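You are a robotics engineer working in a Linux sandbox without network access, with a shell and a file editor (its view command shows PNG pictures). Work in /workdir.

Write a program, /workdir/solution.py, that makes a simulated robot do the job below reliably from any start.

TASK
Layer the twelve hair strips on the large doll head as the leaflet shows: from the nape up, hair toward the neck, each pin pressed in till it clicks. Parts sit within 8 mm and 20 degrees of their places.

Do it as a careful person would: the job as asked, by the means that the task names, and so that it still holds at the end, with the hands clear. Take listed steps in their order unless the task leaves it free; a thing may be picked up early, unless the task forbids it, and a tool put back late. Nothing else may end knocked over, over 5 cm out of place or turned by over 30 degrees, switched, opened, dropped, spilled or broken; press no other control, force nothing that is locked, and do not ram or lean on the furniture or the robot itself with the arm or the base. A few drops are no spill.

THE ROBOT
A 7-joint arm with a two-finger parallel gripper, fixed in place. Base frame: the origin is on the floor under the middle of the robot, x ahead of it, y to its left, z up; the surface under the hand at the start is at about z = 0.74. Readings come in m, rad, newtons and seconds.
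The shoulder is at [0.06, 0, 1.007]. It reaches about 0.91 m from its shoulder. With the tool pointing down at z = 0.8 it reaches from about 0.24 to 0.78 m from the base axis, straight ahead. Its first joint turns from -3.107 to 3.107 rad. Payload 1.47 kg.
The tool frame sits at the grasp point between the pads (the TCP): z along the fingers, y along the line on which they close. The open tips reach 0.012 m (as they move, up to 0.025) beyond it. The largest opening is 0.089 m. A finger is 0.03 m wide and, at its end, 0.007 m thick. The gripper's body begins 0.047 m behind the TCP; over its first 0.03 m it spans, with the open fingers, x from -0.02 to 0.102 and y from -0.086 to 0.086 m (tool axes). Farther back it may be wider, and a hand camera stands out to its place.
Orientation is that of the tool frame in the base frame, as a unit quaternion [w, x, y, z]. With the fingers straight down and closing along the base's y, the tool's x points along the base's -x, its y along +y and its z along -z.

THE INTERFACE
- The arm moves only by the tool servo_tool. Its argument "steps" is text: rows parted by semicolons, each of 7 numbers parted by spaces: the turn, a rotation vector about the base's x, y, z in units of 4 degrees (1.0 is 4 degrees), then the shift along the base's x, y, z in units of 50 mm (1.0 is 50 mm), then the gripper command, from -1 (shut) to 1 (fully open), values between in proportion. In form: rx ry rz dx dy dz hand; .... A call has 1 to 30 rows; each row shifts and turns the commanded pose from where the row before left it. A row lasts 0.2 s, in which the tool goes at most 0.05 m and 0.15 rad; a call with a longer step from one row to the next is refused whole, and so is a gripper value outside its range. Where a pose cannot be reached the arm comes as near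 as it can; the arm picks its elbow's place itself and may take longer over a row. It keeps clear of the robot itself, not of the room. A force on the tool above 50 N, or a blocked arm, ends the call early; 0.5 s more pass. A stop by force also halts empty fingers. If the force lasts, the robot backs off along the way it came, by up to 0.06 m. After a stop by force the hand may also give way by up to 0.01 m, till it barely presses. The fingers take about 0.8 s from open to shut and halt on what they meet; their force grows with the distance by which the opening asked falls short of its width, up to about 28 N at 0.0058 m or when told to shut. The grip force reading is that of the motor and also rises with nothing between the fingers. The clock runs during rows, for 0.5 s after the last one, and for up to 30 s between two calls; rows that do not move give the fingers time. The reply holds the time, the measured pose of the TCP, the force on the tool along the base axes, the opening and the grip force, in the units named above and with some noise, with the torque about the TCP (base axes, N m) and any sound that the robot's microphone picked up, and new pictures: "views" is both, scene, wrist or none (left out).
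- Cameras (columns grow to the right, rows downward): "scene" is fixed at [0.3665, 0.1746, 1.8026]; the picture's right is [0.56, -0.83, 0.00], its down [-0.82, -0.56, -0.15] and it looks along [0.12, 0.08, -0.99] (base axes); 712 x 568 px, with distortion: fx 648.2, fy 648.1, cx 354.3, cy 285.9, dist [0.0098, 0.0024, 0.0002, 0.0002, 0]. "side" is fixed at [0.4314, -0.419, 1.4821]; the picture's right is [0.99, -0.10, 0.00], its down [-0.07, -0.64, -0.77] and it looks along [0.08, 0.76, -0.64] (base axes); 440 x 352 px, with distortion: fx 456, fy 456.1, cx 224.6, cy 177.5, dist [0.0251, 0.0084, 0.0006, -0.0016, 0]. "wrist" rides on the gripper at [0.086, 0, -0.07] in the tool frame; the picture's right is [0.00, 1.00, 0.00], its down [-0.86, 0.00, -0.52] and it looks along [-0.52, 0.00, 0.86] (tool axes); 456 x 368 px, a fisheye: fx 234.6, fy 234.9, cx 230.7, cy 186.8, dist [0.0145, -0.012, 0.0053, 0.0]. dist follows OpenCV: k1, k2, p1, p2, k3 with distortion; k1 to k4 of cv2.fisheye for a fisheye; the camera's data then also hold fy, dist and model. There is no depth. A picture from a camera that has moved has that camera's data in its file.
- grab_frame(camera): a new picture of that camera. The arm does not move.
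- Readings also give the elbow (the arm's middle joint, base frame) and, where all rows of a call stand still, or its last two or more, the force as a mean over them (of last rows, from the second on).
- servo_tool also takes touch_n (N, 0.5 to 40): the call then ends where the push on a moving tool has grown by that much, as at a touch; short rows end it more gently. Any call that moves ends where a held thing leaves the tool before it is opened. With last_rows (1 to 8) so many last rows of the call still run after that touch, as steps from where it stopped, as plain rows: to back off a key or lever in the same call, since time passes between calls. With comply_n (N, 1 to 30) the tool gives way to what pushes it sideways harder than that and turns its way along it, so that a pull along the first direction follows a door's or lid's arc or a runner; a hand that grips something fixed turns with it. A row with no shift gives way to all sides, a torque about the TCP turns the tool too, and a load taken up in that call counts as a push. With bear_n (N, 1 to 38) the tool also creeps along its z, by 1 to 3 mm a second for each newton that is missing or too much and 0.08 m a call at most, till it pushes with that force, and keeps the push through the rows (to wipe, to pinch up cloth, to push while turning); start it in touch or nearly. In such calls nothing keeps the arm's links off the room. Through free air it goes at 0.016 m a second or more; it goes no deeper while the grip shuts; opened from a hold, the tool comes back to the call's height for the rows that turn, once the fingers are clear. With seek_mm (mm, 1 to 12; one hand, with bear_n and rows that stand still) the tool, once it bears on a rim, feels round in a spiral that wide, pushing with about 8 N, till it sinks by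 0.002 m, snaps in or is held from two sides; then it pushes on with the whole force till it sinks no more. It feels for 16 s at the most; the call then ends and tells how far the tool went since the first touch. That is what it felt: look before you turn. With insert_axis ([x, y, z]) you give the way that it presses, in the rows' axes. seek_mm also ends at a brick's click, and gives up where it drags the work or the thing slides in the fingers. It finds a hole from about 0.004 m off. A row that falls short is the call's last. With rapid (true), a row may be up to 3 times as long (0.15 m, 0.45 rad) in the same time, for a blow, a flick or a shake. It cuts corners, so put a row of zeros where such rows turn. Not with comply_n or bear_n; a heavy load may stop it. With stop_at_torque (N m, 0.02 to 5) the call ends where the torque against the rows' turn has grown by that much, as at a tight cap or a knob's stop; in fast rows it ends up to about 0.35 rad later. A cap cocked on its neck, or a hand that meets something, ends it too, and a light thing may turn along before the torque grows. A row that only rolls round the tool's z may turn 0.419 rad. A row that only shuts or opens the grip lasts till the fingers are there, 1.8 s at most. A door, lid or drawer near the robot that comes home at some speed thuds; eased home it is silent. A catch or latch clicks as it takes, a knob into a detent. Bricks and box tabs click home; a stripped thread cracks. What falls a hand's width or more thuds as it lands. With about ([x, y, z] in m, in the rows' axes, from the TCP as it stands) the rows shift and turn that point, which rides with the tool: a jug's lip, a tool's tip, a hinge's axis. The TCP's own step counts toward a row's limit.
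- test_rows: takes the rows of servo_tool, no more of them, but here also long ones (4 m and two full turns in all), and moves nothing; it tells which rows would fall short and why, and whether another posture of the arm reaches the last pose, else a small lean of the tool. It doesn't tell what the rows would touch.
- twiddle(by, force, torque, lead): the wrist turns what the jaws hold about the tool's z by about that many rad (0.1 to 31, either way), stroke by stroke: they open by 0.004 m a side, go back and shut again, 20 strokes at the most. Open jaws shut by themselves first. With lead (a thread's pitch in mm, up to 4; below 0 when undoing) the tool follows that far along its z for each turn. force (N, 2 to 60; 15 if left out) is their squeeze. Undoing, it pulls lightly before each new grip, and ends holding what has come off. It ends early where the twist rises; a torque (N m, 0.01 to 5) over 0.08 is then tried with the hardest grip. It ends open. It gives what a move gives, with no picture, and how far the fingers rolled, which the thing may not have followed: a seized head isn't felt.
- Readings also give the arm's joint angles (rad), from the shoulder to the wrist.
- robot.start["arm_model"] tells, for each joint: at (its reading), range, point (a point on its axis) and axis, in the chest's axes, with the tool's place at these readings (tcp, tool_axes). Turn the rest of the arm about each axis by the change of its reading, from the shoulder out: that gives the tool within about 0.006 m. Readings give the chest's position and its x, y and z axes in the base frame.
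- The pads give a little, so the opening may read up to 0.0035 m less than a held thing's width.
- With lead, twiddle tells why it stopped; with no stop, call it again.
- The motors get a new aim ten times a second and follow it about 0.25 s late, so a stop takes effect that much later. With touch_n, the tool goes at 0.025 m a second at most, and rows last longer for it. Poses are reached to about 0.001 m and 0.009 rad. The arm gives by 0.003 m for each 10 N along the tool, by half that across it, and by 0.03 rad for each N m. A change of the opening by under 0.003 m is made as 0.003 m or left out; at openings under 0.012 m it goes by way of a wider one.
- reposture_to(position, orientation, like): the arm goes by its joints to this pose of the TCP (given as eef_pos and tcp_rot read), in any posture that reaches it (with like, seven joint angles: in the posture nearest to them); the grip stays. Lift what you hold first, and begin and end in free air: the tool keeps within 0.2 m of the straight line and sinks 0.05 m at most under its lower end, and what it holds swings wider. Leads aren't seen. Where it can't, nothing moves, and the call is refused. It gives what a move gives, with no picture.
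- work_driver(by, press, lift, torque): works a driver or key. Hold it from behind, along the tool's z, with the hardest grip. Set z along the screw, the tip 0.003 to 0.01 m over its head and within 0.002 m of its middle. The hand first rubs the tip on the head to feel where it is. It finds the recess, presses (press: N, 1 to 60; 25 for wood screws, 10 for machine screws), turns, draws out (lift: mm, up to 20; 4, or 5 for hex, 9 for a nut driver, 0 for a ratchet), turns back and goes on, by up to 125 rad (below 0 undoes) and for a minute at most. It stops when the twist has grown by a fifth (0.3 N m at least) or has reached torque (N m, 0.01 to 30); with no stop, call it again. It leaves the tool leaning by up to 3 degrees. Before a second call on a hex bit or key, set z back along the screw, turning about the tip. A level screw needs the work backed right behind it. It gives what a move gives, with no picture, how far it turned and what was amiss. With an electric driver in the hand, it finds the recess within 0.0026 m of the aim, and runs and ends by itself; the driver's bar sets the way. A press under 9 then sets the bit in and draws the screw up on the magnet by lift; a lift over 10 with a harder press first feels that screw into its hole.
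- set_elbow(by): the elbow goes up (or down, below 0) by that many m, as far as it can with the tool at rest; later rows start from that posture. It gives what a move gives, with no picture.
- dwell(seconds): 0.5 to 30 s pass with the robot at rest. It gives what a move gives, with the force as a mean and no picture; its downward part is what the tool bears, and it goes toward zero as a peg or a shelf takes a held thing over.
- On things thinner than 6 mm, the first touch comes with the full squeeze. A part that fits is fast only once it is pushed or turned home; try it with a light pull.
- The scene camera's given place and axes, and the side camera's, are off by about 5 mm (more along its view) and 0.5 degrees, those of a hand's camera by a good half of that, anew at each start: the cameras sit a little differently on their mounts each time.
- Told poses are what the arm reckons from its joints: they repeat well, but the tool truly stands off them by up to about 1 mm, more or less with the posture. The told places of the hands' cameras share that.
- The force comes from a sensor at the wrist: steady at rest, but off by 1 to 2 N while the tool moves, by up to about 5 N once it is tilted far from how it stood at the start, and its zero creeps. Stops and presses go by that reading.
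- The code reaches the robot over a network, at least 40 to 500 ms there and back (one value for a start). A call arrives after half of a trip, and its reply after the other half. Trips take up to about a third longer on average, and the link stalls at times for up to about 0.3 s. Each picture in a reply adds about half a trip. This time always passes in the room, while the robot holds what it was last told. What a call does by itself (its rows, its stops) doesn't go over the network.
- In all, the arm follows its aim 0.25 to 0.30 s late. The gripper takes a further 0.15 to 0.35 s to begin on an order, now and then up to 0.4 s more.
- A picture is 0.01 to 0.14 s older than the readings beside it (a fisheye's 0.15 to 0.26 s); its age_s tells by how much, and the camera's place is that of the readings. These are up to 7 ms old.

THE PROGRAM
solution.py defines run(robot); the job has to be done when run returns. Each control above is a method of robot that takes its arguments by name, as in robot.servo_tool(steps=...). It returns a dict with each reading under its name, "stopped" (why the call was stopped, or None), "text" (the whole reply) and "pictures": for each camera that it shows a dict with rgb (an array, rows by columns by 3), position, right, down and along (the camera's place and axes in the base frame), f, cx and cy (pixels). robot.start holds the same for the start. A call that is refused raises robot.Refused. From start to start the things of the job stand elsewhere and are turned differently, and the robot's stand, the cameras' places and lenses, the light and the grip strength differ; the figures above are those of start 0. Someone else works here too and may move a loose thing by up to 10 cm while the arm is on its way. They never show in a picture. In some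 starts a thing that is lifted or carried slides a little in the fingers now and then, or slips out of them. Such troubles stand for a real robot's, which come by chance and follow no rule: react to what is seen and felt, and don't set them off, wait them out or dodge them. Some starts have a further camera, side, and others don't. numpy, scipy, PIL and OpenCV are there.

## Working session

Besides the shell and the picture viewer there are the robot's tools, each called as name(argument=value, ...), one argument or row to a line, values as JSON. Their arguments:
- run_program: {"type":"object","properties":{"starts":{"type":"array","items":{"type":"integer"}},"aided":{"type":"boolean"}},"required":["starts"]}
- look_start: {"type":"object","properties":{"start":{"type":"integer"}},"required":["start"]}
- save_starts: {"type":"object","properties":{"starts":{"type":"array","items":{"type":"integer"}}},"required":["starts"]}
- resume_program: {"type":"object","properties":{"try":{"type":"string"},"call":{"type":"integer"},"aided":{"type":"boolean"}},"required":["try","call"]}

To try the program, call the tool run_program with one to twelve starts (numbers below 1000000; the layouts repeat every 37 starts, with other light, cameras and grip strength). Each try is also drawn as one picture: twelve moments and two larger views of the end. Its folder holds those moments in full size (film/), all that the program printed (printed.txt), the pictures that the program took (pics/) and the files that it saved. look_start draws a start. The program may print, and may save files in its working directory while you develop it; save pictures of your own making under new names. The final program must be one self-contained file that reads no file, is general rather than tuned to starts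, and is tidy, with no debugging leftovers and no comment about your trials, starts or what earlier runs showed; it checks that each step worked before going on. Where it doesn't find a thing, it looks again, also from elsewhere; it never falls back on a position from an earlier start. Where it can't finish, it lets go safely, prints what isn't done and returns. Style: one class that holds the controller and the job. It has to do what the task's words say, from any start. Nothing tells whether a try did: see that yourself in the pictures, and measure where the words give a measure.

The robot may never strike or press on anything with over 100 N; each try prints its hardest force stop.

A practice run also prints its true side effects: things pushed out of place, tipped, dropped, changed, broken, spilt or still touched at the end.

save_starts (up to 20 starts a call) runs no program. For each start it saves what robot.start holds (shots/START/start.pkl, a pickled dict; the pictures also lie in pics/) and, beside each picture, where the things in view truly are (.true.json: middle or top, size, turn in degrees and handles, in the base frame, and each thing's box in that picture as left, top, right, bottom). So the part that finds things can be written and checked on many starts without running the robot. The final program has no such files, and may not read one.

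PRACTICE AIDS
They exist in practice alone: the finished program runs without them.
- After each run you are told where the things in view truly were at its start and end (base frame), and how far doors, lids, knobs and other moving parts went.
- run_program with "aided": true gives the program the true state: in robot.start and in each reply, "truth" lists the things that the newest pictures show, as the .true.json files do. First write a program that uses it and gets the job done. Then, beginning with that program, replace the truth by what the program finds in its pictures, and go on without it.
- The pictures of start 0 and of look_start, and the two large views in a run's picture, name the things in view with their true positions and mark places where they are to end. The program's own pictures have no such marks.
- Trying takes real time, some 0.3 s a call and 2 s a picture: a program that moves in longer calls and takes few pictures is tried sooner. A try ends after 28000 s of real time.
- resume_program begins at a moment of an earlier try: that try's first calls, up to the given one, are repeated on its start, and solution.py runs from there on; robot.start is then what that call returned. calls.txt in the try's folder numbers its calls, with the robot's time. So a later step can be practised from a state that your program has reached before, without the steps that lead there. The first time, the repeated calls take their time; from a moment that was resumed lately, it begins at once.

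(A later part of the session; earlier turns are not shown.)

run_program(
  starts=[219,220,221,222,225,228,233,240,241,243,245,291],
)

```text
start 219: the program ran to its end; ended at 2151 s after 1150 calls; force stops 0; side effects: none; picture: runs/035_start219/film.png
truly, at the start (base frame, m): pinned hair strip middle [0.606, 0.064, 0.744], turned -62.0 degrees; pinned hair strip middle [0.462, 0.04, 0.748], turned -46.0 degrees; pinned hair strip middle [0.643, -0.093, 0.744], turned 67.0 degrees; pinned hair strip middle [0.329, -0.081, 0.744], turned -63.0 degrees; pinned hair strip middle [0.324, 0.061, 0.744], turned -165.0 degrees; pinned hair strip middle [0.414, -0.053, 0.751], turned 179.0 degrees; pinned hair strip middle [0.502, -0.338, 0.751], turned 150.0 degrees; pinned hair strip middle [0.351, -0.328, 0.749], turned 157.0 degrees; pinned hair strip middle [0.488, -0.235, 0.744], turned -166.0 degrees; pinned hair strip middle [0.549, -0.086, 0.744], turned -105.0 degrees; pinned hair strip middle [0.332, -0.16, 0.748], turned -162.0 degrees; pinned hair strip middle [0.579, -0.183, 0.744], turned 36.0 degrees; lace card middle [0.495, 0.122, 0.748], turned 3.0 degrees; doll eye box middle [0.385, 0.12, 0.748], turned -6.0 degrees; doll hairbrush middle [0.621, 0.12, 0.748], turned -2.0 degrees; teal mailer right inner wall middle [0.475, 0.222, 0.741], turned to 0.0 degrees (shut 90.0, open 0.0)
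truly, at the end (base frame, m): pinned hair strip middle [0.43, -0.152, 0.889], turned -90.0 degrees; pinned hair strip middle [0.476, -0.114, 0.882], turned -104.0 degrees; pinned hair strip middle [0.412, -0.152, 0.876], turned -90.0 degrees; pinned hair strip middle [0.432, -0.12, 0.881], turned -99.0 degrees; pinned hair strip middle [0.414, -0.121, 0.868], turned -105.0 degrees; pinned hair strip middle [0.472, -0.152, 0.895], turned -90.0 degrees; pinned hair strip middle [0.414, -0.183, 0.869], turned -76.0 degrees; pinned hair strip middle [0.453, -0.186, 0.886], turned -80.0 degrees; pinned hair strip middle [0.476, -0.19, 0.882], turned -77.0 degrees; pinned hair strip middle [0.432, -0.184, 0.881], turned -81.0 degrees; pinned hair strip middle [0.45, -0.152, 0.895], turned -90.0 degrees; pinned hair strip middle [0.453, -0.117, 0.886], turned -101.0 degrees; doll eye box middle [0.385, 0.12, 0.748], turned -6.0 degrees; lace card middle [0.495, 0.122, 0.748], turned 3.0 degrees; leaflet middle [0.796, -0.152, 0.873], turned -90.0 degrees; doll hairbrush middle [0.621, 0.12, 0.748], turned -2.0 degrees
truly, parts that move: teal mailer right inner wall turns from 90 (shut) to 0 (open) degrees: 0 at the start, 0 to 0 on the way, 0 at the end; teal mailer right front ear turns from 90 (shut) to 0 (open) degrees: -0 at the start, -0 to -0 on the way, -0 at the end; teal mailer right wall top turns from 90 (shut) to 0 (open) degrees: 0 at the start, 0 to 0 on the way, 0 at the end; teal mailer right lid wing turns from 90 (shut) to 0 (open) degrees: 0 at the start, 0 to 0 on the way, 0 at the end; teal mailer right back ear turns from 90 (shut) to 0 (open) degrees: 0 at the start, 0 to 0 on the way, 0 at the end
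All twelve strips are pinned.

start 220: the program ran to its end; ended at 1906 s after 861 calls; force stops 0; side effects: none; picture: runs/035_start220/film.png
truly, at the start (base frame, m): pinned hair strip middle [0.524, 0.282, 0.744], turned 155.0 degrees; pinned hair strip middle [0.569, 0.357, 0.749], turned 159.0 degrees; pinned hair strip middle [0.606, 0.258, 0.744], turned -171.0 degrees; pinned hair strip middle [0.312, 0.254, 0.744], turned 127.0 degrees; pinned hair strip middle [0.459, 0.031, 0.747], turned 80.0 degrees; pinned hair strip middle [0.429, 0.348, 0.751], turned 19.0 degrees; pinned hair strip middle [0.474, 0.248, 0.751], turned -131.0 degrees; pinned hair strip middle [0.555, 0.036, 0.751], turned 64.0 degrees; pinned hair strip middle [0.682, 0.265, 0.744], turned -131.0 degrees; pinned hair strip middle [0.648, -0.017, 0.744], turned -42.0 degrees; pinned hair strip middle [0.577, 0.203, 0.744], turned -151.0 degrees; pinned hair strip middle [0.752, 0.104, 0.75], turned 44.0 degrees; lace card middle [0.334, 0.366, 0.748], turned 48.0 degrees; doll eye box middle [0.258, 0.286, 0.748], turned 39.0 degrees; doll hairbrush middle [0.425, 0.453, 0.748], turned 43.0 degrees; teal mailer right inner wall middle [0.25, 0.422, 0.741], turned to 0.0 degrees (shut 90.0, open 0.0)
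truly, at the end (base frame, m): pinned hair strip middle [0.506, 0.105, 0.881], turned -38.0 degrees; pinned hair strip middle [0.474, 0.167, 0.886], turned -56.0 degrees; pinned hair strip middle [0.493, 0.093, 0.869], turned -32.0 degrees; pinned hair strip middle [0.482, 0.126, 0.889], turned -46.0 degrees; pinned hair strip middle [0.488, 0.185, 0.882], turned -59.0 degrees; pinned hair strip middle [0.449, 0.136, 0.869], turned -59.0 degrees; pinned hair strip middle [0.542, 0.132, 0.882], turned -30.0 degrees; pinned hair strip middle [0.512, 0.156, 0.895], turned -44.0 degrees; pinned hair strip middle [0.461, 0.15, 0.881], turned -56.0 degrees; pinned hair strip middle [0.469, 0.113, 0.876], turned -45.0 degrees; pinned hair strip middle [0.523, 0.118, 0.886], turned -35.0 degrees; pinned hair strip middle [0.497, 0.14, 0.895], turned -44.0 degrees; doll eye box middle [0.258, 0.286, 0.748], turned 39.0 degrees; lace card middle [0.334, 0.366, 0.748], turned 48.0 degrees; leaflet middle [0.741, 0.384, 0.873], turned -45.0 degrees
truly, parts that move: teal mailer right inner wall turns from 90 (shut) to 0 (open) degrees: 0 at the start, 0 to 0 on the way, 0 at the end; teal mailer right wall top turns from 90 (shut) to 0 (open) degrees: 0 at the start, 0 to 0 on the way, 0 at the end
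All twelve strips are pinned.

start 221: the program ran to its end; ended at 2078 s after 1044 calls; force stops 0; side effects: none; picture: runs/035_start221/film.png
truly, at the start (base frame, m): pinned hair strip middle [0.336, 0.31, 0.744], turned -27.0 degrees; pinned hair strip middle [0.425, 0.404, 0.748], turned -125.0 degrees; pinned hair strip middle [0.306, 0.465, 0.744], turned -59.0 degrees; pinned hair strip middle [0.284, 0.256, 0.744], turned -88.0 degrees; pinned hair strip middle [0.43, 0.57, 0.744], turned -146.0 degrees; pinned hair strip middle [0.418, 0.173, 0.744], turned -39.0 degrees; pinned hair strip middle [0.498, 0.429, 0.744], turned 115.0 degrees; pinned hair strip middle [0.531, 0.304, 0.744], turned 171.0 degrees; pinned hair strip middle [0.561, 0.213, 0.756], turned 45.0 degrees; pinned hair strip middle [0.568, 0.385, 0.744], turned 115.0 degrees; pinned hair strip middle [0.659, 0.245, 0.751], turned -126.0 degrees; pinned hair strip middle [0.383, 0.53, 0.744], turned -110.0 degrees; teal mailer right front ear middle [0.046, 0.56, 0.741], turned to -0.0 degrees (shut 90.0, open 0.0); teal mailer right wall top middle [0.151, 0.591, 0.741], turned to 0.0 degrees (shut 90.0, open 0.0); teal mailer right inner wall middle [0.179, 0.563, 0.741], turned to 0.0 degrees (shut 90.0, open 0.0); doll eye box middle [0.187, 0.428, 0.748], turned 39.0 degrees
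truly, at the end (base frame, m): pinned hair strip middle [0.471, 0.273, 0.882], turned -33.0 degrees; pinned hair strip middle [0.417, 0.327, 0.882], turned -60.0 degrees; pinned hair strip middle [0.436, 0.246, 0.881], turned -36.0 degrees; pinned hair strip middle [0.411, 0.267, 0.889], turned -44.0 degrees; pinned hair strip middle [0.426, 0.282, 0.895], turned -46.0 degrees; pinned hair strip middle [0.403, 0.308, 0.886], turned -56.0 degrees; pinned hair strip middle [0.398, 0.255, 0.876], turned -46.0 degrees; pinned hair strip middle [0.452, 0.259, 0.886], turned -36.0 degrees; pinned hair strip middle [0.441, 0.297, 0.895], turned -45.0 degrees; pinned hair strip middle [0.379, 0.278, 0.869], turned -59.0 degrees; pinned hair strip middle [0.422, 0.235, 0.869], turned -32.0 degrees; pinned hair strip middle [0.39, 0.291, 0.881], turned -54.0 degrees; doll eye box middle [0.187, 0.428, 0.748], turned 39.0 degrees; lace card middle [0.264, 0.507, 0.748], turned 48.0 degrees; leaflet middle [0.67, 0.526, 0.873], turned -45.0 degrees; doll hairbrush middle [0.354, 0.595, 0.748], turned 43.0 degrees
truly, parts that move: teal mailer right front ear turns from 90 (shut) to 0 (open) degrees: -0 at the start, -0 to -0 on the way, -0 at the end; teal mailer right wall top turns from 90 (shut) to 0 (open) degrees: 0 at the start, 0 to 0 on the way, 0 at the end; teal mailer right inner wall turns from 90 (shut) to 0 (open) degrees: 0 at the start, 0 to 0 on the way, 0 at the end; teal mailer right lid wing turns from 90 (shut) to 0 (open) degrees: 0 at the start, 0 to 0 on the way, 0 at the end
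All twelve strips are pinned.

start 222: the program ran to its end; ended at 1481 s after 833 calls; force stops 0; side effects: none; picture: runs/035_start222/film.png
truly, at the start (base frame, m): pinned hair strip middle [0.469, 0.505, 0.751], turned 77.0 degrees; pinned hair strip middle [0.393, 0.471, 0.744], turned 99.0 degrees; pinned hair strip middle [0.362, 0.289, 0.748], turned 135.0 degrees; pinned hair strip middle [0.428, 0.417, 0.756], turned -135.0 degrees; pinned hair strip middle [0.6, 0.302, 0.744], turned -97.0 degrees; pinned hair strip middle [0.49, 0.17, 0.744], turned 9.0 degrees; pinned hair strip middle [0.556, 0.09, 0.747], turned 78.0 degrees; pinned hair strip middle [0.602, 0.433, 0.744], turned 98.0 degrees; pinned hair strip middle [0.511, 0.557, 0.748], turned 130.0 degrees; pinned hair strip middle [0.762, 0.266, 0.744], turned -31.0 degrees; pinned hair strip middle [0.539, 0.395, 0.744], turned 121.0 degrees; pinned hair strip middle [0.657, 0.386, 0.744], turned 106.0 degrees; doll eye box middle [0.258, 0.428, 0.748], turned 39.0 degrees; lace card middle [0.334, 0.507, 0.748], turned 48.0 degrees
truly, at the end (base frame, m): pinned hair strip middle [0.449, 0.278, 0.869], turned -59.0 degrees; pinned hair strip middle [0.493, 0.234, 0.869], turned -31.0 degrees; pinned hair strip middle [0.497, 0.282, 0.895], turned -44.0 degrees; pinned hair strip middle [0.542, 0.273, 0.882], turned -32.0 degrees; pinned hair strip middle [0.523, 0.26, 0.886], turned -38.0 degrees; pinned hair strip middle [0.506, 0.246, 0.881], turned -36.0 degrees; pinned hair strip middle [0.474, 0.308, 0.886], turned -55.0 degrees; pinned hair strip middle [0.469, 0.254, 0.876], turned -46.0 degrees; pinned hair strip middle [0.512, 0.297, 0.895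], turned -44.0 degrees; pinned hair strip middle [0.488, 0.327, 0.882], turned -58.0 degrees; pinned hair strip middle [0.482, 0.267, 0.889], turned -45.0 degrees; pinned hair strip middle [0.461, 0.291, 0.881], turned -55.0 degrees; doll eye box middle [0.258, 0.428, 0.748], turned 39.0 degrees; lace card middle [0.334, 0.507, 0.748], turned 48.0 degrees; leaflet middle [0.741, 0.526, 0.873], turned -45.0 degrees; doll hairbrush middle [0.425, 0.595, 0.748], turned 43.0 degrees
truly, parts that move: teal mailer right inner wall turns from 90 (shut) to 0 (open) degrees: 0 at the start, 0 to 0 on the way, 0 at the end; teal mailer right wall top turns from 90 (shut) to 0 (open) degrees: 0 at the start, 0 to 0 on the way, 0 at the end; teal mailer right lid wing turns from 90 (shut) to 0 (open) degrees: 0 at the start, 0 to 0 on the way, 0 at the end; teal mailer right back ear turns from 90 (shut) to 0 (open) degrees: 0 at the start, 0 to 0 on the way, 0 at the end
All twelve strips are pinned.

start 225: the program ran to its end; ended at 1503 s after 796 calls; force stops 0; side effects: none; picture: runs/035_start225/film.png
truly, at the start (base frame, m): pinned hair strip middle [0.542, 0.477, 0.744], turned 69.0 degrees; pinned hair strip middle [0.378, 0.531, 0.744], turned 150.0 degrees; pinned hair strip middle [0.474, 0.621, 0.744], turned 16.0 degrees; pinned hair strip middle [0.593, 0.428, 0.744], turned 96.0 degrees; pinned hair strip middle [0.289, 0.413, 0.749], turned 78.0 degrees; pinned hair strip middle [0.361, 0.361, 0.747], turned 88.0 degrees; pinned hair strip middle [0.764, 0.313, 0.744], turned -150.0 degrees; pinned hair strip middle [0.42, 0.404, 0.744], turned 118.0 degrees; pinned hair strip middle [0.442, 0.225, 0.748], turned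 163.0 degrees; pinned hair strip middle [0.623, 0.37, 0.744], turned -75.0 degrees; pinned hair strip middle [0.613, 0.166, 0.744], turned -5.0 degrees; pinned hair strip middle [0.713, 0.428, 0.751], turned 87.0 degrees
truly, at the end (base frame, m): pinned hair strip middle [0.482, 0.338, 0.889], turned -46.0 degrees; pinned hair strip middle [0.469, 0.325, 0.876], turned -46.0 degrees; pinned hair strip middle [0.506, 0.317, 0.881], turned -36.0 degrees; pinned hair strip middle [0.461, 0.362, 0.881], turned -54.0 degrees; pinned hair strip middle [0.497, 0.353, 0.895], turned -46.0 degrees; pinned hair strip middle [0.474, 0.379, 0.886], turned -56.0 degrees; pinned hair strip middle [0.512, 0.368, 0.895], turned -46.0 degrees; pinned hair strip middle [0.488, 0.397, 0.882], turned -58.0 degrees; pinned hair strip middle [0.542, 0.344, 0.882], turned -32.0 degrees; pinned hair strip middle [0.523, 0.33, 0.886], turned -34.0 degrees; pinned hair strip middle [0.449, 0.349, 0.868], turned -60.0 degrees; pinned hair strip middle [0.493, 0.305, 0.869], turned -31.0 degrees; doll eye box middle [0.258, 0.499, 0.748], turned 39.0 degrees; lace card middle [0.334, 0.578, 0.748], turned 48.0 degrees; leaflet middle [0.741, 0.597, 0.873], turned -45.0 degrees
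truly, parts that move: teal mailer right inner wall turns from 90 (shut) to 0 (open) degrees: 0 at the start, 0 to 0 on the way, 0 at the end; teal mailer right wall top turns from 90 (shut) to 0 (open) degrees: 0 at the start, 0 to 0 on the way, 0 at the end
All twelve strips are pinned.

start 228: the program ran to its end; ended at 1352 s after 810 calls; force stops 0; side effects: none; picture: runs/035_start228/film.png
truly, at the start (base frame, m): pinned hair strip middle [0.433, 0.422, 0.75], turned 64.0 degrees; pinned hair strip middle [0.397, 0.211, 0.744], turned -30.0 degrees; pinned hair strip middle [0.634, 0.402, 0.744], turned 139.0 degrees; pinned hair strip middle [0.507, 0.528, 0.744], turned 143.0 degrees; pinned hair strip middle [0.399, 0.368, 0.751], turned 63.0 degrees; pinned hair strip middle [0.518, 0.354, 0.744], turned 84.0 degrees; pinned hair strip middle [0.746, 0.202, 0.751], turned -176.0 degrees; pinned hair strip middle [0.569, 0.433, 0.755], turned -115.0 degrees; pinned hair strip middle [0.321, 0.273, 0.744], turned -133.0 degrees; pinned hair strip middle [0.534, 0.129, 0.744], turned -118.0 degrees; pinned hair strip middle [0.653, 0.273, 0.744], turned 87.0 degrees; pinned hair strip middle [0.595, 0.357, 0.744], turned -145.0 degrees; doll eye box middle [0.293, 0.392, 0.748], turned 39.0 degrees; lace card middle [0.37, 0.472, 0.748], turned 48.0 degrees; teal mailer right inner wall middle [0.285, 0.528, 0.741], turned to 0.0 degrees (shut 90.0, open 0.0); doll hairbrush middle [0.46, 0.559, 0.748], turned 43.0 degrees
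truly, at the end (base frame, m): pinned hair strip middle [0.51, 0.273, 0.886], turned -55.0 degrees; pinned hair strip middle [0.532, 0.246, 0.895], turned -44.0 degrees; pinned hair strip middle [0.496, 0.256, 0.881], turned -54.0 degrees; pinned hair strip middle [0.541, 0.211, 0.881], turned -36.0 degrees; pinned hair strip middle [0.528, 0.199, 0.869], turned -31.0 degrees; pinned hair strip middle [0.524, 0.291, 0.882], turned -58.0 degrees; pinned hair strip middle [0.485, 0.242, 0.869], turned -59.0 degrees; pinned hair strip middle [0.548, 0.262, 0.895], turned -45.0 degrees; pinned hair strip middle [0.505, 0.219, 0.876], turned -45.0 degrees; pinned hair strip middle [0.577, 0.238, 0.882], turned -31.0 degrees; pinned hair strip middle [0.559, 0.224, 0.886], turned -35.0 degrees; pinned hair strip middle [0.518, 0.231, 0.889], turned -44.0 degrees; doll eye box middle [0.293, 0.392, 0.748], turned 39.0 degrees; lace card middle [0.37, 0.472, 0.748], turned 48.0 degrees; leaflet middle [0.776, 0.491, 0.873], turned -45.0 degrees
truly, parts that move: teal mailer right inner wall turns from 90 (shut) to 0 (open) degrees: 0 at the start, 0 to 0 on the way, 0 at the end; teal mailer right wall top turns from 90 (shut) to 0 (open) degrees: 0 at the start, 0 to 0 on the way, 0 at the end; teal mailer right lid wing turns from 90 (shut) to 0 (open) degrees: 0 at the start, 0 to 0 on the way, 0 at the end
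All twelve strips are pinned.

start 233: the program ran to its end; ended at 2200 s after 1235 calls; force stops 0; side effects: none; picture: runs/035_start233/film.png
truly, at the start (base frame, m): pinned hair strip middle [0.235, 0.608, 0.751], turned 0.0 degrees; pinned hair strip middle [0.385, 0.591, 0.744], turned -178.0 degrees; pinned hair strip middle [0.43, 0.506, 0.744], turned -58.0 degrees; pinned hair strip middle [0.375, 0.366, 0.744], turned 2.0 degrees; pinned hair strip middle [0.533, 0.341, 0.744], turned -23.0 degrees; pinned hair strip middle [0.543, 0.457, 0.744], turned -9.0 degrees; pinned hair strip middle [0.592, 0.291, 0.751], turned 169.0 degrees; pinned hair strip middle [0.511, 0.529, 0.744], turned -101.0 degrees; pinned hair strip middle [0.491, 0.588, 0.744], turned -180.0 degrees; pinned hair strip middle [0.409, 0.287, 0.75], turned 138.0 degrees; pinned hair strip middle [0.674, 0.44, 0.744], turned -107.0 degrees; pinned hair strip middle [0.641, 0.557, 0.751], turned -66.0 degrees; doll eye box middle [0.18, 0.335, 0.748], turned 84.0 degrees; lace card middle [0.178, 0.445, 0.748], turned 93.0 degrees
truly, at the end (base frame, m): pinned hair strip middle [0.414, 0.426, 0.882], turned -13.0 degrees; pinned hair strip middle [0.422, 0.364, 0.869], turned -14.0 degrees; pinned hair strip middle [0.418, 0.403, 0.886], turned -10.0 degrees; pinned hair strip middle [0.452, 0.4, 0.895], turned 1.0 degrees; pinned hair strip middle [0.487, 0.403, 0.886], turned 9.0 degrees; pinned hair strip middle [0.452, 0.422, 0.895], turned 0.0 degrees; pinned hair strip middle [0.483, 0.364, 0.869], turned 14.0 degrees; pinned hair strip middle [0.484, 0.382, 0.881], turned 10.0 degrees; pinned hair strip middle [0.42, 0.382, 0.881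], turned -9.0 degrees; pinned hair strip middle [0.452, 0.379, 0.889], turned 0.0 degrees; pinned hair strip middle [0.453, 0.361, 0.876], turned 1.0 degrees; pinned hair strip middle [0.49, 0.426, 0.882], turned 13.0 degrees; doll eye box middle [0.18, 0.335, 0.748], turned 84.0 degrees; lace card middle [0.178, 0.445, 0.748], turned 93.0 degrees; leaflet middle [0.451, 0.749, 0.873], turned 1.0 degrees
truly, parts that move: teal mailer right inner wall turns from 90 (shut) to 0 (open) degrees: 0 at the start, 0 to 0 on the way, 0 at the end; teal mailer right wall top turns from 90 (shut) to 0 (open) degrees: 0 at the start, 0 to 0 on the way, 0 at the end; teal mailer right lid wing turns from 90 (shut) to 0 (open) degrees: 0 at the start, 0 to 0 on the way, 0 at the end; teal mailer right back ear turns from 90 (shut) to 0 (open) degrees: 0 at the start, 0 to 0 on the way, 0 at the end
All twelve strips are pinned.

start 240: the program ran to its end; ended at 2335 s after 1248 calls; force stops 0; side effects: none; picture: runs/035_start240/film.png
truly, at the start (base frame, m): pinned hair strip middle [0.745, 0.459, 0.744], turned 31.0 degrees; pinned hair strip middle [0.572, 0.457, 0.744], turned 51.0 degrees; pinned hair strip middle [0.483, 0.292, 0.75], turned 59.0 degrees; pinned hair strip middle [0.691, 0.189, 0.744], turned 41.0 degrees; pinned hair strip middle [0.623, 0.341, 0.748], turned -129.0 degrees; pinned hair strip middle [0.494, 0.382, 0.748], turned 158.0 degrees; pinned hair strip middle [0.463, 0.095, 0.744], turned 3.0 degrees; pinned hair strip middle [0.488, 0.192, 0.748], turned 118.0 degrees; pinned hair strip middle [0.79, 0.289, 0.744], turned -142.0 degrees; pinned hair strip middle [0.762, 0.025, 0.74], turned -93.0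 degrees; pinned hair strip middle [0.707, 0.267, 0.744], turned -42.0 degrees; pinned hair strip middle [0.791, 0.162, 0.748], turned -12.0 degrees; cracked eye middle [0.6, -0.09, 0.757], turned -90.0 degrees; face plate middle [0.655, -0.215, 0.818], turned -90.0 degrees; blue eye middle [0.664, -0.197, 0.804], turned -90.0 degrees
truly, at the end (base frame, m): pinned hair strip middle [0.626, 0.286, 0.882], turned -103.0 degrees; pinned hair strip middle [0.564, 0.279, 0.869], turned -103.0 degrees; pinned hair strip middle [0.564, 0.217, 0.869], turned -76.0 degrees; pinned hair strip middle [0.603, 0.213, 0.886], turned -80.0 degrees; pinned hair strip middle [0.622, 0.248, 0.895], turned -90.0 degrees; pinned hair strip middle [0.582, 0.28, 0.881], turned -99.0 degrees; pinned hair strip middle [0.562, 0.248, 0.876], turned -90.0 degrees; pinned hair strip middle [0.6, 0.248, 0.895], turned -90.0 degrees; pinned hair strip middle [0.603, 0.283, 0.886], turned -101.0 degrees; pinned hair strip middle [0.582, 0.216, 0.881], turned -81.0 degrees; pinned hair strip middle [0.579, 0.248, 0.889], turned -90.0 degrees; pinned hair strip middle [0.626, 0.21, 0.882], turned -76.0 degrees; doll eye box middle [0.535, 0.52, 0.748], turned -6.0 degrees; lace card middle [0.645, 0.522, 0.748], turned 3.0 degrees; leaflet middle [0.946, 0.248, 0.873], turned -90.0 degrees; doll hairbrush middle [0.771, 0.52, 0.748], turned -2.0 degrees
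truly, parts that move: teal mailer right inner wall turns from 90 (shut) to 0 (open) degrees: 0 at the start, 0 to 0 on the way, 0 at the end; teal mailer right wall top turns from 90 (shut) to 0 (open) degrees: 0 at the start, 0 to 0 on the way, 0 at the end; teal mailer right front ear turns from 90 (shut) to 0 (open) degrees: -0 at the start, -0 to -0 on the way, -0 at the end
All twelve strips are pinned.

start 241: the program ran to its end; ended at 1878 s after 917 calls; force stops 0; side effects: none; picture: runs/035_start241/film.png
truly, at the start (base frame, m): pinned hair strip middle [0.44, 0.712, 0.756], turned -135.0 degrees; pinned hair strip middle [0.59, 0.555, 0.744], turned 168.0 degrees; pinned hair strip middle [0.387, 0.752, 0.744], turned 48.0 degrees; pinned hair strip middle [0.302, 0.661, 0.744], turned 178.0 degrees; pinned hair strip middle [0.512, 0.531, 0.744], turned 87.0 degrees; pinned hair strip middle [0.495, 0.643, 0.744], turned -70.0 degrees; pinned hair strip middle [0.261, 0.439, 0.744], turned -53.0 degrees; pinned hair strip middle [0.632, 0.394, 0.744], turned -162.0 degrees; pinned hair strip middle [0.544, 0.304, 0.751], turned -56.0 degrees; pinned hair strip middle [0.481, 0.447, 0.744], turned -119.0 degrees; pinned hair strip middle [0.444, 0.551, 0.744], turned -61.0 degrees; pinned hair strip middle [0.644, 0.508, 0.756], turned 45.0 degrees
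truly, at the end (base frame, m): pinned hair strip middle [0.382, 0.504, 0.882], turned -60.0 degrees; pinned hair strip middle [0.368, 0.485, 0.886], turned -57.0 degrees; pinned hair strip middle [0.436, 0.45, 0.882], turned -31.0 degrees; pinned hair strip middle [0.376, 0.444, 0.889], turned -45.0 degrees; pinned hair strip middle [0.363, 0.431, 0.876], turned -45.0 degrees; pinned hair strip middle [0.387, 0.411, 0.868], turned -30.0 degrees; pinned hair strip middle [0.4, 0.423, 0.881], turned -36.0 degrees; pinned hair strip middle [0.417, 0.436, 0.886], turned -35.0 degrees; pinned hair strip middle [0.355, 0.468, 0.881], turned -55.0 degrees; pinned hair strip middle [0.39, 0.459, 0.895], turned -46.0 degrees; pinned hair strip middle [0.343, 0.454, 0.869], turned -58.0 degrees; pinned hair strip middle [0.406, 0.474, 0.895], turned -45.0 degrees; doll eye box middle [0.152, 0.605, 0.748], turned 39.0 degrees; lace card middle [0.228, 0.684, 0.748], turned 48.0 degrees; leaflet middle [0.635, 0.703, 0.873], turned -45.0 degrees; doll hairbrush middle [0.319, 0.771, 0.748], turned 43.0 degrees
truly, parts that move: teal mailer right inner wall turns from 90 (shut) to 0 (open) degrees: 0 at the start, 0 to 0 on the way, 0 at the end; teal mailer right wall top turns from 90 (shut) to 0 (open) degrees: 0 at the start, 0 to 0 on the way, 0 at the end; teal mailer right front ear turns from 90 (shut) to 0 (open) degrees: -0 at the start, -0 to -0 on the way, -0 at the end
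All twelve strips are pinned.

start 243: the program ran to its end; ended at 1684 s after 994 calls; force stops 0; side effects: none; picture: runs/035_start243/film.png
truly, at the start (base frame, m): pinned hair strip middle [0.575, -0.011, 0.744], turned -105.0 degrees; pinned hair strip middle [0.747, -0.166, 0.744], turned 91.0 degrees; pinned hair strip middle [0.541, -0.281, 0.744], turned 140.0 degrees; pinned hair strip middle [0.639, -0.309, 0.751], turned 9.0 degrees; pinned hair strip middle [0.792, -0.231, 0.744], turned 76.0 degrees; pinned hair strip middle [0.479, -0.071, 0.744], turned -44.0 degrees; pinned hair strip middle [0.537, -0.39, 0.751], turned -153.0 degrees; pinned hair strip middle [0.729, -0.412, 0.744], turned 4.0 degrees; pinned hair strip middle [0.812, -0.179, 0.744], turned -84.0 degrees; pinned hair strip middle [0.473, -0.305, 0.744], turned 128.0 degrees; pinned hair strip middle [0.718, -0.235, 0.744], turned 179.0 degrees; pinned hair strip middle [0.812, -0.396, 0.748], turned 112.0 degrees; doll eye box middle [0.535, 0.07, 0.748], turned -6.0 degrees; lace card middle [0.645, 0.072, 0.748], turned 3.0 degrees; teal mailer right inner wall middle [0.625, 0.172, 0.741], turned to 0.0 degrees (shut 90.0, open 0.0); teal mailer right front ear middle [0.528, 0.264, 0.741], turned to -0.0 degrees (shut 90.0, open 0.0)
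truly, at the end (base frame, m): pinned hair strip middle [0.582, -0.17, 0.881], turned -98.0 degrees; pinned hair strip middle [0.582, -0.234, 0.881], turned -80.0 degrees; pinned hair strip middle [0.6, -0.202, 0.895], turned -90.0 degrees; pinned hair strip middle [0.603, -0.167, 0.886], turned -102.0 degrees; pinned hair strip middle [0.603, -0.237, 0.886], turned -80.0 degrees; pinned hair strip middle [0.58, -0.202, 0.889], turned -90.0 degrees; pinned hair strip middle [0.564, -0.232, 0.869], turned -76.0 degrees; pinned hair strip middle [0.622, -0.202, 0.895], turned -90.0 degrees; pinned hair strip middle [0.626, -0.239, 0.882], turned -77.0 degrees; pinned hair strip middle [0.562, -0.202, 0.876], turned -90.0 degrees; pinned hair strip middle [0.564, -0.171, 0.869], turned -104.0 degrees; pinned hair strip middle [0.626, -0.164, 0.882], turned -103.0 degrees; doll eye box middle [0.535, 0.07, 0.748], turned -6.0 degrees; lace card middle [0.645, 0.072, 0.748], turned 3.0 degrees; leaflet middle [0.946, -0.202, 0.873], turned -90.0 degrees
truly, parts that move: teal mailer right inner wall turns from 90 (shut) to 0 (open) degrees: 0 at the start, 0 to 0 on the way, 0 at the end; teal mailer right front ear turns from 90 (shut) to 0 (open) degrees: -0 at the start, -0 to -0 on the way, -0 at the end; teal mailer right wall top turns from 90 (shut) to 0 (open) degrees: 0 at the start, 0 to 0 on the way, 0 at the end
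All twelve strips are pinned.

start 245: the program ran to its end; ended at 1307 s after 760 calls; force stops 0; side effects: none; picture: runs/035_start245/film.png
truly, at the start (base frame, m): pinned hair strip middle [0.564, 0.51, 0.744], turned -55.0 degrees; pinned hair strip middle [0.648, 0.305, 0.744], turned 53.0 degrees; pinned hair strip middle [0.395, 0.284, 0.751], turned 60.0 degrees; pinned hair strip middle [0.675, 0.361, 0.744], turned 43.0 degrees; pinned hair strip middle [0.488, 0.412, 0.744], turned -61.0 degrees; pinned hair strip middle [0.571, 0.099, 0.744], turned 145.0 degrees; pinned hair strip middle [0.452, 0.195, 0.744], turned -83.0 degrees; pinned hair strip middle [0.581, 0.352, 0.744], turned -55.0 degrees; pinned hair strip middle [0.677, 0.227, 0.744], turned -142.0 degrees; pinned hair strip middle [0.608, 0.421, 0.754], turned 120.0 degrees; pinned hair strip middle [0.727, 0.062, 0.744], turned 24.0 degrees; pinned hair strip middle [0.75, 0.263, 0.748], turned 104.0 degrees
truly, at the end (base frame, m): pinned hair strip middle [0.577, 0.175, 0.881], turned -36.0 degrees; pinned hair strip middle [0.532, 0.221, 0.881], turned -54.0 degrees; pinned hair strip middle [0.563, 0.164, 0.869], turned -31.0 degrees; pinned hair strip middle [0.559, 0.256, 0.882], turned -59.0 degrees; pinned hair strip middle [0.594, 0.189, 0.886], turned -36.0 degrees; pinned hair strip middle [0.552, 0.196, 0.889], turned -46.0 degrees; pinned hair strip middle [0.545, 0.237, 0.886], turned -55.0 degrees; pinned hair strip middle [0.52, 0.207, 0.869], turned -59.0 degrees; pinned hair strip middle [0.567, 0.211, 0.895], turned -46.0 degrees; pinned hair strip middle [0.583, 0.226, 0.895], turned -45.0 degrees; pinned hair strip middle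 [0.54, 0.183, 0.876], turned -44.0 degrees; pinned hair strip middle [0.612, 0.203, 0.882], turned -32.0 degrees; doll eye box middle [0.329, 0.357, 0.748], turned 39.0 degrees; lace card middle [0.405, 0.436, 0.748], turned 48.0 degrees; leaflet middle [0.812, 0.455, 0.873], turned -45.0 degrees; doll hairbrush middle [0.496, 0.524, 0.748], turned 43.0 degrees
truly, parts that move: teal mailer right inner wall turns from 90 (shut) to 0 (open) degrees: 0 at the start, 0 to 0 on the way, 0 at the end; teal mailer right wall top turns from 90 (shut) to 0 (open) degrees: 0 at the start, 0 to 0 on the way, 0 at the end
All twelve strips are pinned.

start 291: the program ran to its end; ended at 1656 s after 956 calls; force stops 1, the hardest at 50 N; side effects: none; picture: runs/035_start291/film.png
truly, at the start (base frame, m): pinned hair strip middle [0.389, 0.444, 0.751], turned -92.0 degrees; pinned hair strip middle [0.624, 0.487, 0.744], turned 32.0 degrees; pinned hair strip middle [0.434, 0.66, 0.744], turned 84.0 degrees; pinned hair strip middle [0.362, 0.566, 0.744], turned 120.0 degrees; pinned hair strip middle [0.538, 0.546, 0.744], turned -10.0 degrees; pinned hair strip middle [0.284, 0.417, 0.748], turned -128.0 degrees; pinned hair strip middle [0.436, 0.256, 0.744], turned 120.0 degrees; pinned hair strip middle [0.372, 0.36, 0.752], turned -24.0 degrees; pinned hair strip middle [0.609, 0.289, 0.755], turned -95.0 degrees; pinned hair strip middle [0.573, 0.228, 0.751], turned -132.0 degrees; pinned hair strip middle [0.555, 0.361, 0.744], turned 173.0 degrees; pinned hair strip middle [0.539, 0.459, 0.744], turned -68.0 degrees; doll eye box middle [0.223, 0.534, 0.748], turned 39.0 degrees
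truly, at the end (base frame, m): pinned hair strip middle [0.453, 0.433, 0.882], turned -58.0 degrees; pinned hair strip middle [0.426, 0.398, 0.881], turned -55.0 degrees; pinned hair strip middle [0.506, 0.379, 0.882], turned -32.0 degrees; pinned hair strip middle [0.414, 0.383, 0.869], turned -57.0 degrees; pinned hair strip middle [0.434, 0.36, 0.876], turned -45.0 degrees; pinned hair strip middle [0.488, 0.365, 0.886], turned -36.0 degrees; pinned hair strip middle [0.471, 0.352, 0.881], turned -35.0 degrees; pinned hair strip middle [0.477, 0.403, 0.895], turned -45.0 degrees; pinned hair strip middle [0.439, 0.414, 0.886], turned -55.0 degrees; pinned hair strip middle [0.457, 0.341, 0.869], turned -32.0 degrees; pinned hair strip middle [0.461, 0.388, 0.895], turned -46.0 degrees; pinned hair strip middle [0.446, 0.373, 0.889], turned -45.0 degrees; doll eye box middle [0.223, 0.534, 0.748], turned 39.0 degrees; lace card middle [0.299, 0.613, 0.748], turned 48.0 degrees; leaflet middle [0.705, 0.632, 0.873], turned -45.0 degrees
truly, parts that move: teal mailer right inner wall turns from 90 (shut) to 0 (open) degrees: 0 at the start, 0 to 0 on the way, 0 at the end; teal mailer right wall top turns from 90 (shut) to 0 (open) degrees: 0 at the start, 0 to 0 on the way, 0 at the end; teal mailer right front ear turns from 90 (shut) to 0 (open) degrees: -0 at the start, -0 to -0 on the way, -0 at the end
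All twelve strips are pinned.
```

```bash
cd /workdir && cmp solution.py final_035.py && echo same && wc -l solution.py && python -c "import ast;ast.parse(open('solution.py').read());print('ok')" && ls runs | tail -14 && for d in runs/035_*; do echo "== $d"; tail -n 6 $d/printed.txt; done; grep -n "open(\|np.load\|pickle\|imwrite" solution.py
```

```text
same
1648 solution.py
ok
033_start254
034_start217
035_start219
035_start220
035_start221
035_start222
035_start225
035_start228
035_start233
035_start240
035_start241
035_start243
035_start245
035_start291
== runs/035_start219
All twelve strips are pinned.
== runs/035_start220
All twelve strips are pinned.
== runs/035_start221
All twelve strips are pinned.
== runs/035_start222
All twelve strips are pinned.
== runs/035_start225
All twelve strips are pinned.
== runs/035_start228
All twelve strips are pinned.
== runs/035_start233
All twelve strips are pinned.
== runs/035_start240
All twelve strips are pinned.
== runs/035_start241
All twelve strips are pinned.
== runs/035_start243
All twelve strips are pinned.
== runs/035_start245
All twelve strips are pinned.
== runs/035_start291
All twelve strips are pinned.
```

View /workdir/runs/035_start291/film.png

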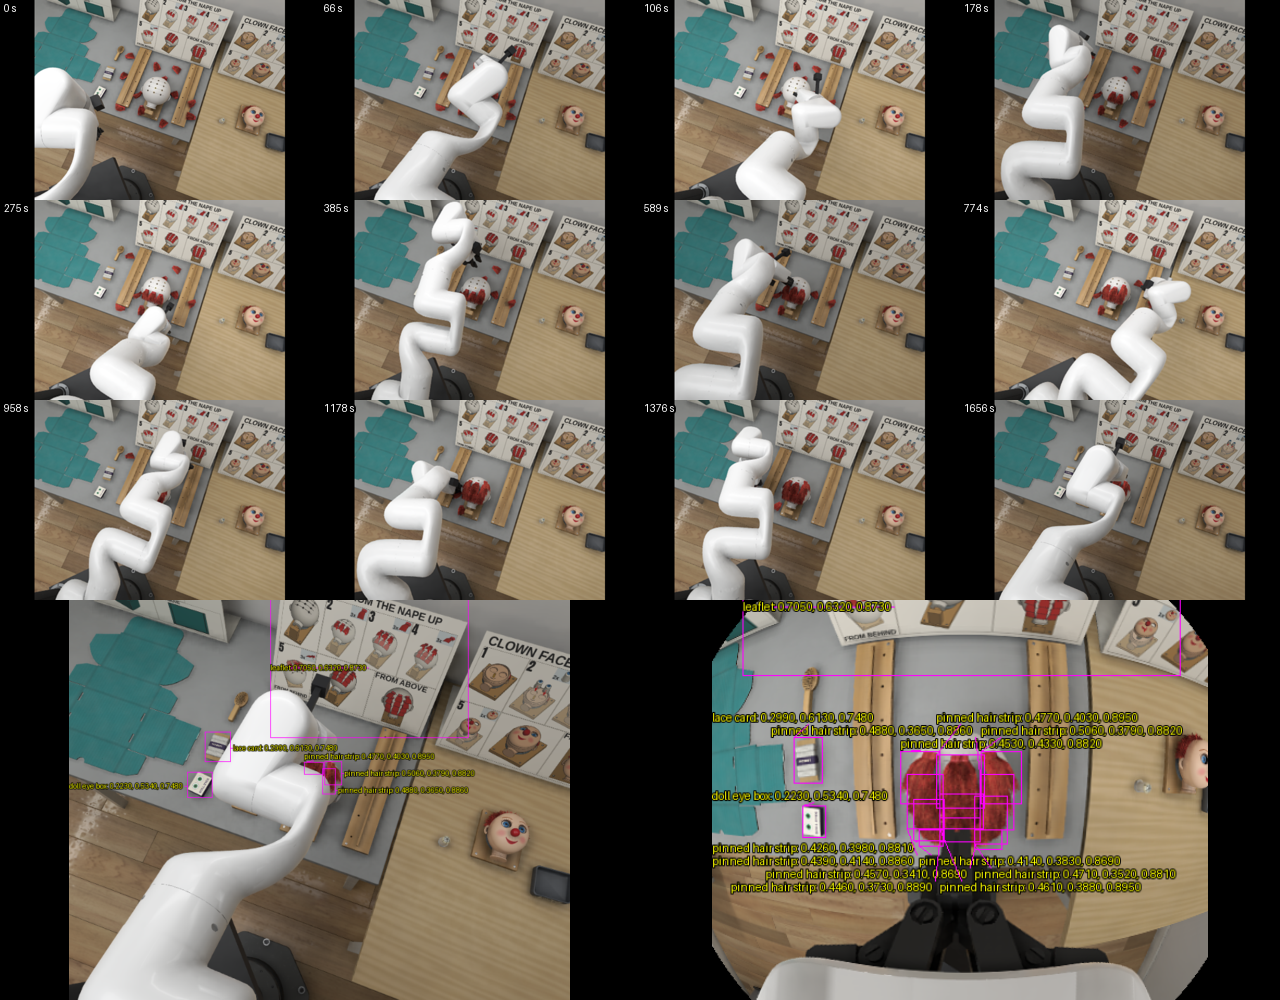

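```bash
cd /workdir && ls runs/035_start291 | head -20; head -c 1500 runs/035_start291/calls.txt; echo; grep -n -i "force\|stopp" runs/035_start291/calls.txt | grep -v -i "touch" | cut -c1-300 | head -20; echo; for d in runs/035_*; do echo "$d $(wc -l < $d/calls.txt) left:$(grep -c -i 'left\|leaves\|slip' $d/calls.txt) thud:$(grep -c -i thud $d/calls.txt)"; done
```

```text
calls.txt
film
film.png
pics
printed.txt
solution.py
1 2.4 s servo_tool
2 5.8 s reposture_to
3 6.8 s servo_tool
4 7.2 s grab_frame
5 8.4 s servo_tool
6 10.1 s reposture_to
7 11.8 s reposture_to
8 12.8 s servo_tool
9 13.9 s servo_tool
10 14.3 s grab_frame
11 16.1 s reposture_to
12 17.2 s servo_tool
13 18.4 s servo_tool
14 18.8 s grab_frame
15 21.1 s reposture_to
16 21.6 s grab_frame
17 24.5 s reposture_to
18 25.5 s servo_tool
19 26.6 s servo_tool
20 27.0 s grab_frame
21 29.9 s reposture_to
22 30.3 s grab_frame
23 32.7 s reposture_to
24 33.2 s grab_frame
25 35.0 s reposture_to
26 35.4 s grab_frame
27 37.5 s servo_tool
28 38.0 s grab_frame
29 41.2 s reposture_to
30 41.6 s grab_frame
31 66.2 s reposture_to
32 68.3 s reposture_to
33 69.4 s servo_tool
34 69.8 s grab_frame
35 71.0 s servo_tool
36 74.2 s reposture_to
37 75.3 s servo_tool
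38 76.3 s servo_tool
39 76.8 s grab_frame
40 79.3 s servo_tool
41 82.6 s reposture_to
42 83.6 s servo_tool
43 85.8 s servo_tool
44 87.1 s servo_tool
45 88.8 s servo_tool
46 90.0 s servo_tool
47 93.3 s reposture_to
48 96.2 s servo_tool
49 97.2 s servo_tool
50 97.7 s grab_frame
51 100.2 s servo_tool
52 101.4 s servo_tool
53 102.7 s servo_tool
54 103.9 s servo_tool
55 105.2 s servo_tool
56 106.4 s servo_tool
57 107.7 s servo_tool
58 109.0 s servo_tool
59 110.0 s servo_tool
60 111.3 s servo_tool
61 112.3 s servo_tool
62 113.4 s servo_tool
63 114.4 s servo_tool
64 117.5 s servo_tool
65 118.7 s reposture_to
66 121.1 s reposture_to
67 122.1 s servo_tool
68 122.5 s grab_frame
69 123.9 s servo_tool
70 129.4 s r

runs/035_start219 1137 left:0 thud:0
runs/035_start220 861 left:0 thud:0
runs/035_start221 1044 left:0 thud:0
runs/035_start222 832 left:0 thud:0
runs/035_start225 793 left:0 thud:0
runs/035_start228 809 left:0 thud:0
runs/035_start233 1232 left:0 thud:0
runs/035_start240 1244 left:0 thud:0
runs/035_start241 913 left:0 thud:0
runs/035_start243 991 left:0 thud:0
runs/035_start245 758 left:0 thud:0
runs/035_start291 955 left:0 thud:0
```

```bash
cd /workdir && grep -n "def \|^class " solution.py | head -150
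```

```text
66:def pose(rotation=None, position=(0, 0, 0)):
75:def shift(x=0.0, y=0.0, z=0.0):
79:def turn(axis, degrees):
84:def twist(x):
89:def inverse(frame):
94:def apply(frame, points):
98:def unit(v):
102:def angle_between(a, b):
108:def straight_line(a, b, count):
115:def hand_down(yaw, pitch=0.0, roll=0.0):
120:def box_distance(points, box):
126:def seats():
139:def fingertip(opening):
144:def hand_model():
161:def hand_points(opening):
168:def make_view(picture, correction=None):
179:def radial(view, t):
185:def project(view, points):
193:def rays(view, pixels):
203:def on_level(view, pixels, z):
209:def sample(image, pixels):
219:def dark_dots(view, size):
290:def middle(strip):
294:def strip_balls(rows, columns):
306:def redness(view):
313:def patch_cells(spots):
319:def outline_misses(patch, points, balls, stride):
340:def pad_cover(points, offsets, depths, margin):
347:def grasp_kinds():
363:def grasp_table():
393:def pin_grasps():
404:def laying(tools, widths, on_back, lowest_pitch, highest_pitch):
432:def turning_grasp():
439:def pinning_grasps():
450:def finger_travel(tools, ways, points, margin=0.0):
461:def give_way(frames, contacts, steps):
475:class DollHairJob:
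478:    def __init__(self, robot):
501:    def forward(self, joints):
513:    def solve(self, tools, seed=None):
543:    def self_clearance(self, joints):
559:    def fixture_distance(self, points, table=True):
570:    def room_distance(self, points, table=True):
579:    def strips_distance(points, strips):
588:    def hand_clearance(self, tools, opening, strips=()):
594:    def arm_clearance(self, joints):
603:    def travel_clearance(self, tools, opening=None):
614:    def drop_risk(self, tools):
621:    def other_strips(self, but=None):
628:    def note(self, reply):
639:    def send(self, poses, **options):
651:    def move(self, *targets, step=0.03, rest=0, **options):
664:    def set_opening(self, opening):
668:    def is_at(self, target, distance=3 * MM, degrees=1.5):
672:    def settle(self):
680:    def way_out(self, tool, joints, opening=None):
698:    def posture_clearance(self, joints):
703:    def swing_is_clear(self, a, b):
707:    def route(self, a, b):
723:    def swing(self, joints, target=None):
741:    def go(self, target):
768:    def look(self, camera="wrist"):
780:    def facing(point, distance, attitudes, raised=0.0):
786:    def find_head(view):
812:    def locate_station(self):
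826:    def survey(self, wanted, stray=0.0):
842:    def match_holes(self, view, dots, tolerance):
854:    def calibrate(self, views):
868:        def adopt(x):
873:        def misses(x):
884:    def behind_head(self, eye, points, margin=3 * MM):
892:    def hidden(view):
911:    def cover_depth(self, eye, lines):
933:    def patch(self, view, centre, others=()):
966:    def support_misses(self, frames):
986:    def fit_poses(self, frames, patches, balls, stride, softness):
1007:    def first_guesses(self, centre):
1017:    def fit_strip(self, views, centre, others=()):
1029:    def find_strips(self, views, around=None, known=()):
1044:        def clear_off(points, reach):
1074:    def record(self, frame):
1080:    def viewpoints(self, strip, toward):
1104:    def hair_margin(self):
1108:    def inspect(self, strip, toward):
1137:    def has_slid(self):
1146:    def effort(self, stages, strips, costs):
1166:    def wariness(self, tools):
1174:    def can_come_to(self, tool, opening):
1178:    def seat_pose(self, hole, height=0.0):
1182:    def seating_costs(self, hole):
1192:    def lift(frames):
1196:    def picking_costs(self, frames, grasps, costs, strips):
1206:    def best_pick(self, strip, grasps, costs, limit):
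1229:    def free_places(self):
1247:    def best_puts(self, hole, way):
1268:    def crampedness(self, frames, strips):
1280:    def push_starts(self, strip):
1309:    def pushed(self, frames, tools, ways):
1325:    def best_push(self, strip):
1362:    def holding(self):
1365:    def back_off(self, target):
1370:    def feel_to(self, target, step=4 * MM):
1378:    def pick(self, plan):
1399:    def put_down(self, hole):
1416:    def let_go(self):
1423:    def set_aside(self, hole):
1431:    def height_over(self, hole):
1435:    def press(self, hole):
1447:    def draw_out(self, hole):
1452:    def pin(self, hole):
1476:    def unpin(self, hole):
1495:    def push(self, plan):
1522:    def search(self, views=None):
1531:    def review(self):
1545:    def choose(self, hole, strips):
1564:    def step(self, hole):
1592:    def work(self):
1605:    def pin_all(self):
1628:    def finish(self):
1634:    def run(self):
1647:def run(robot):
```

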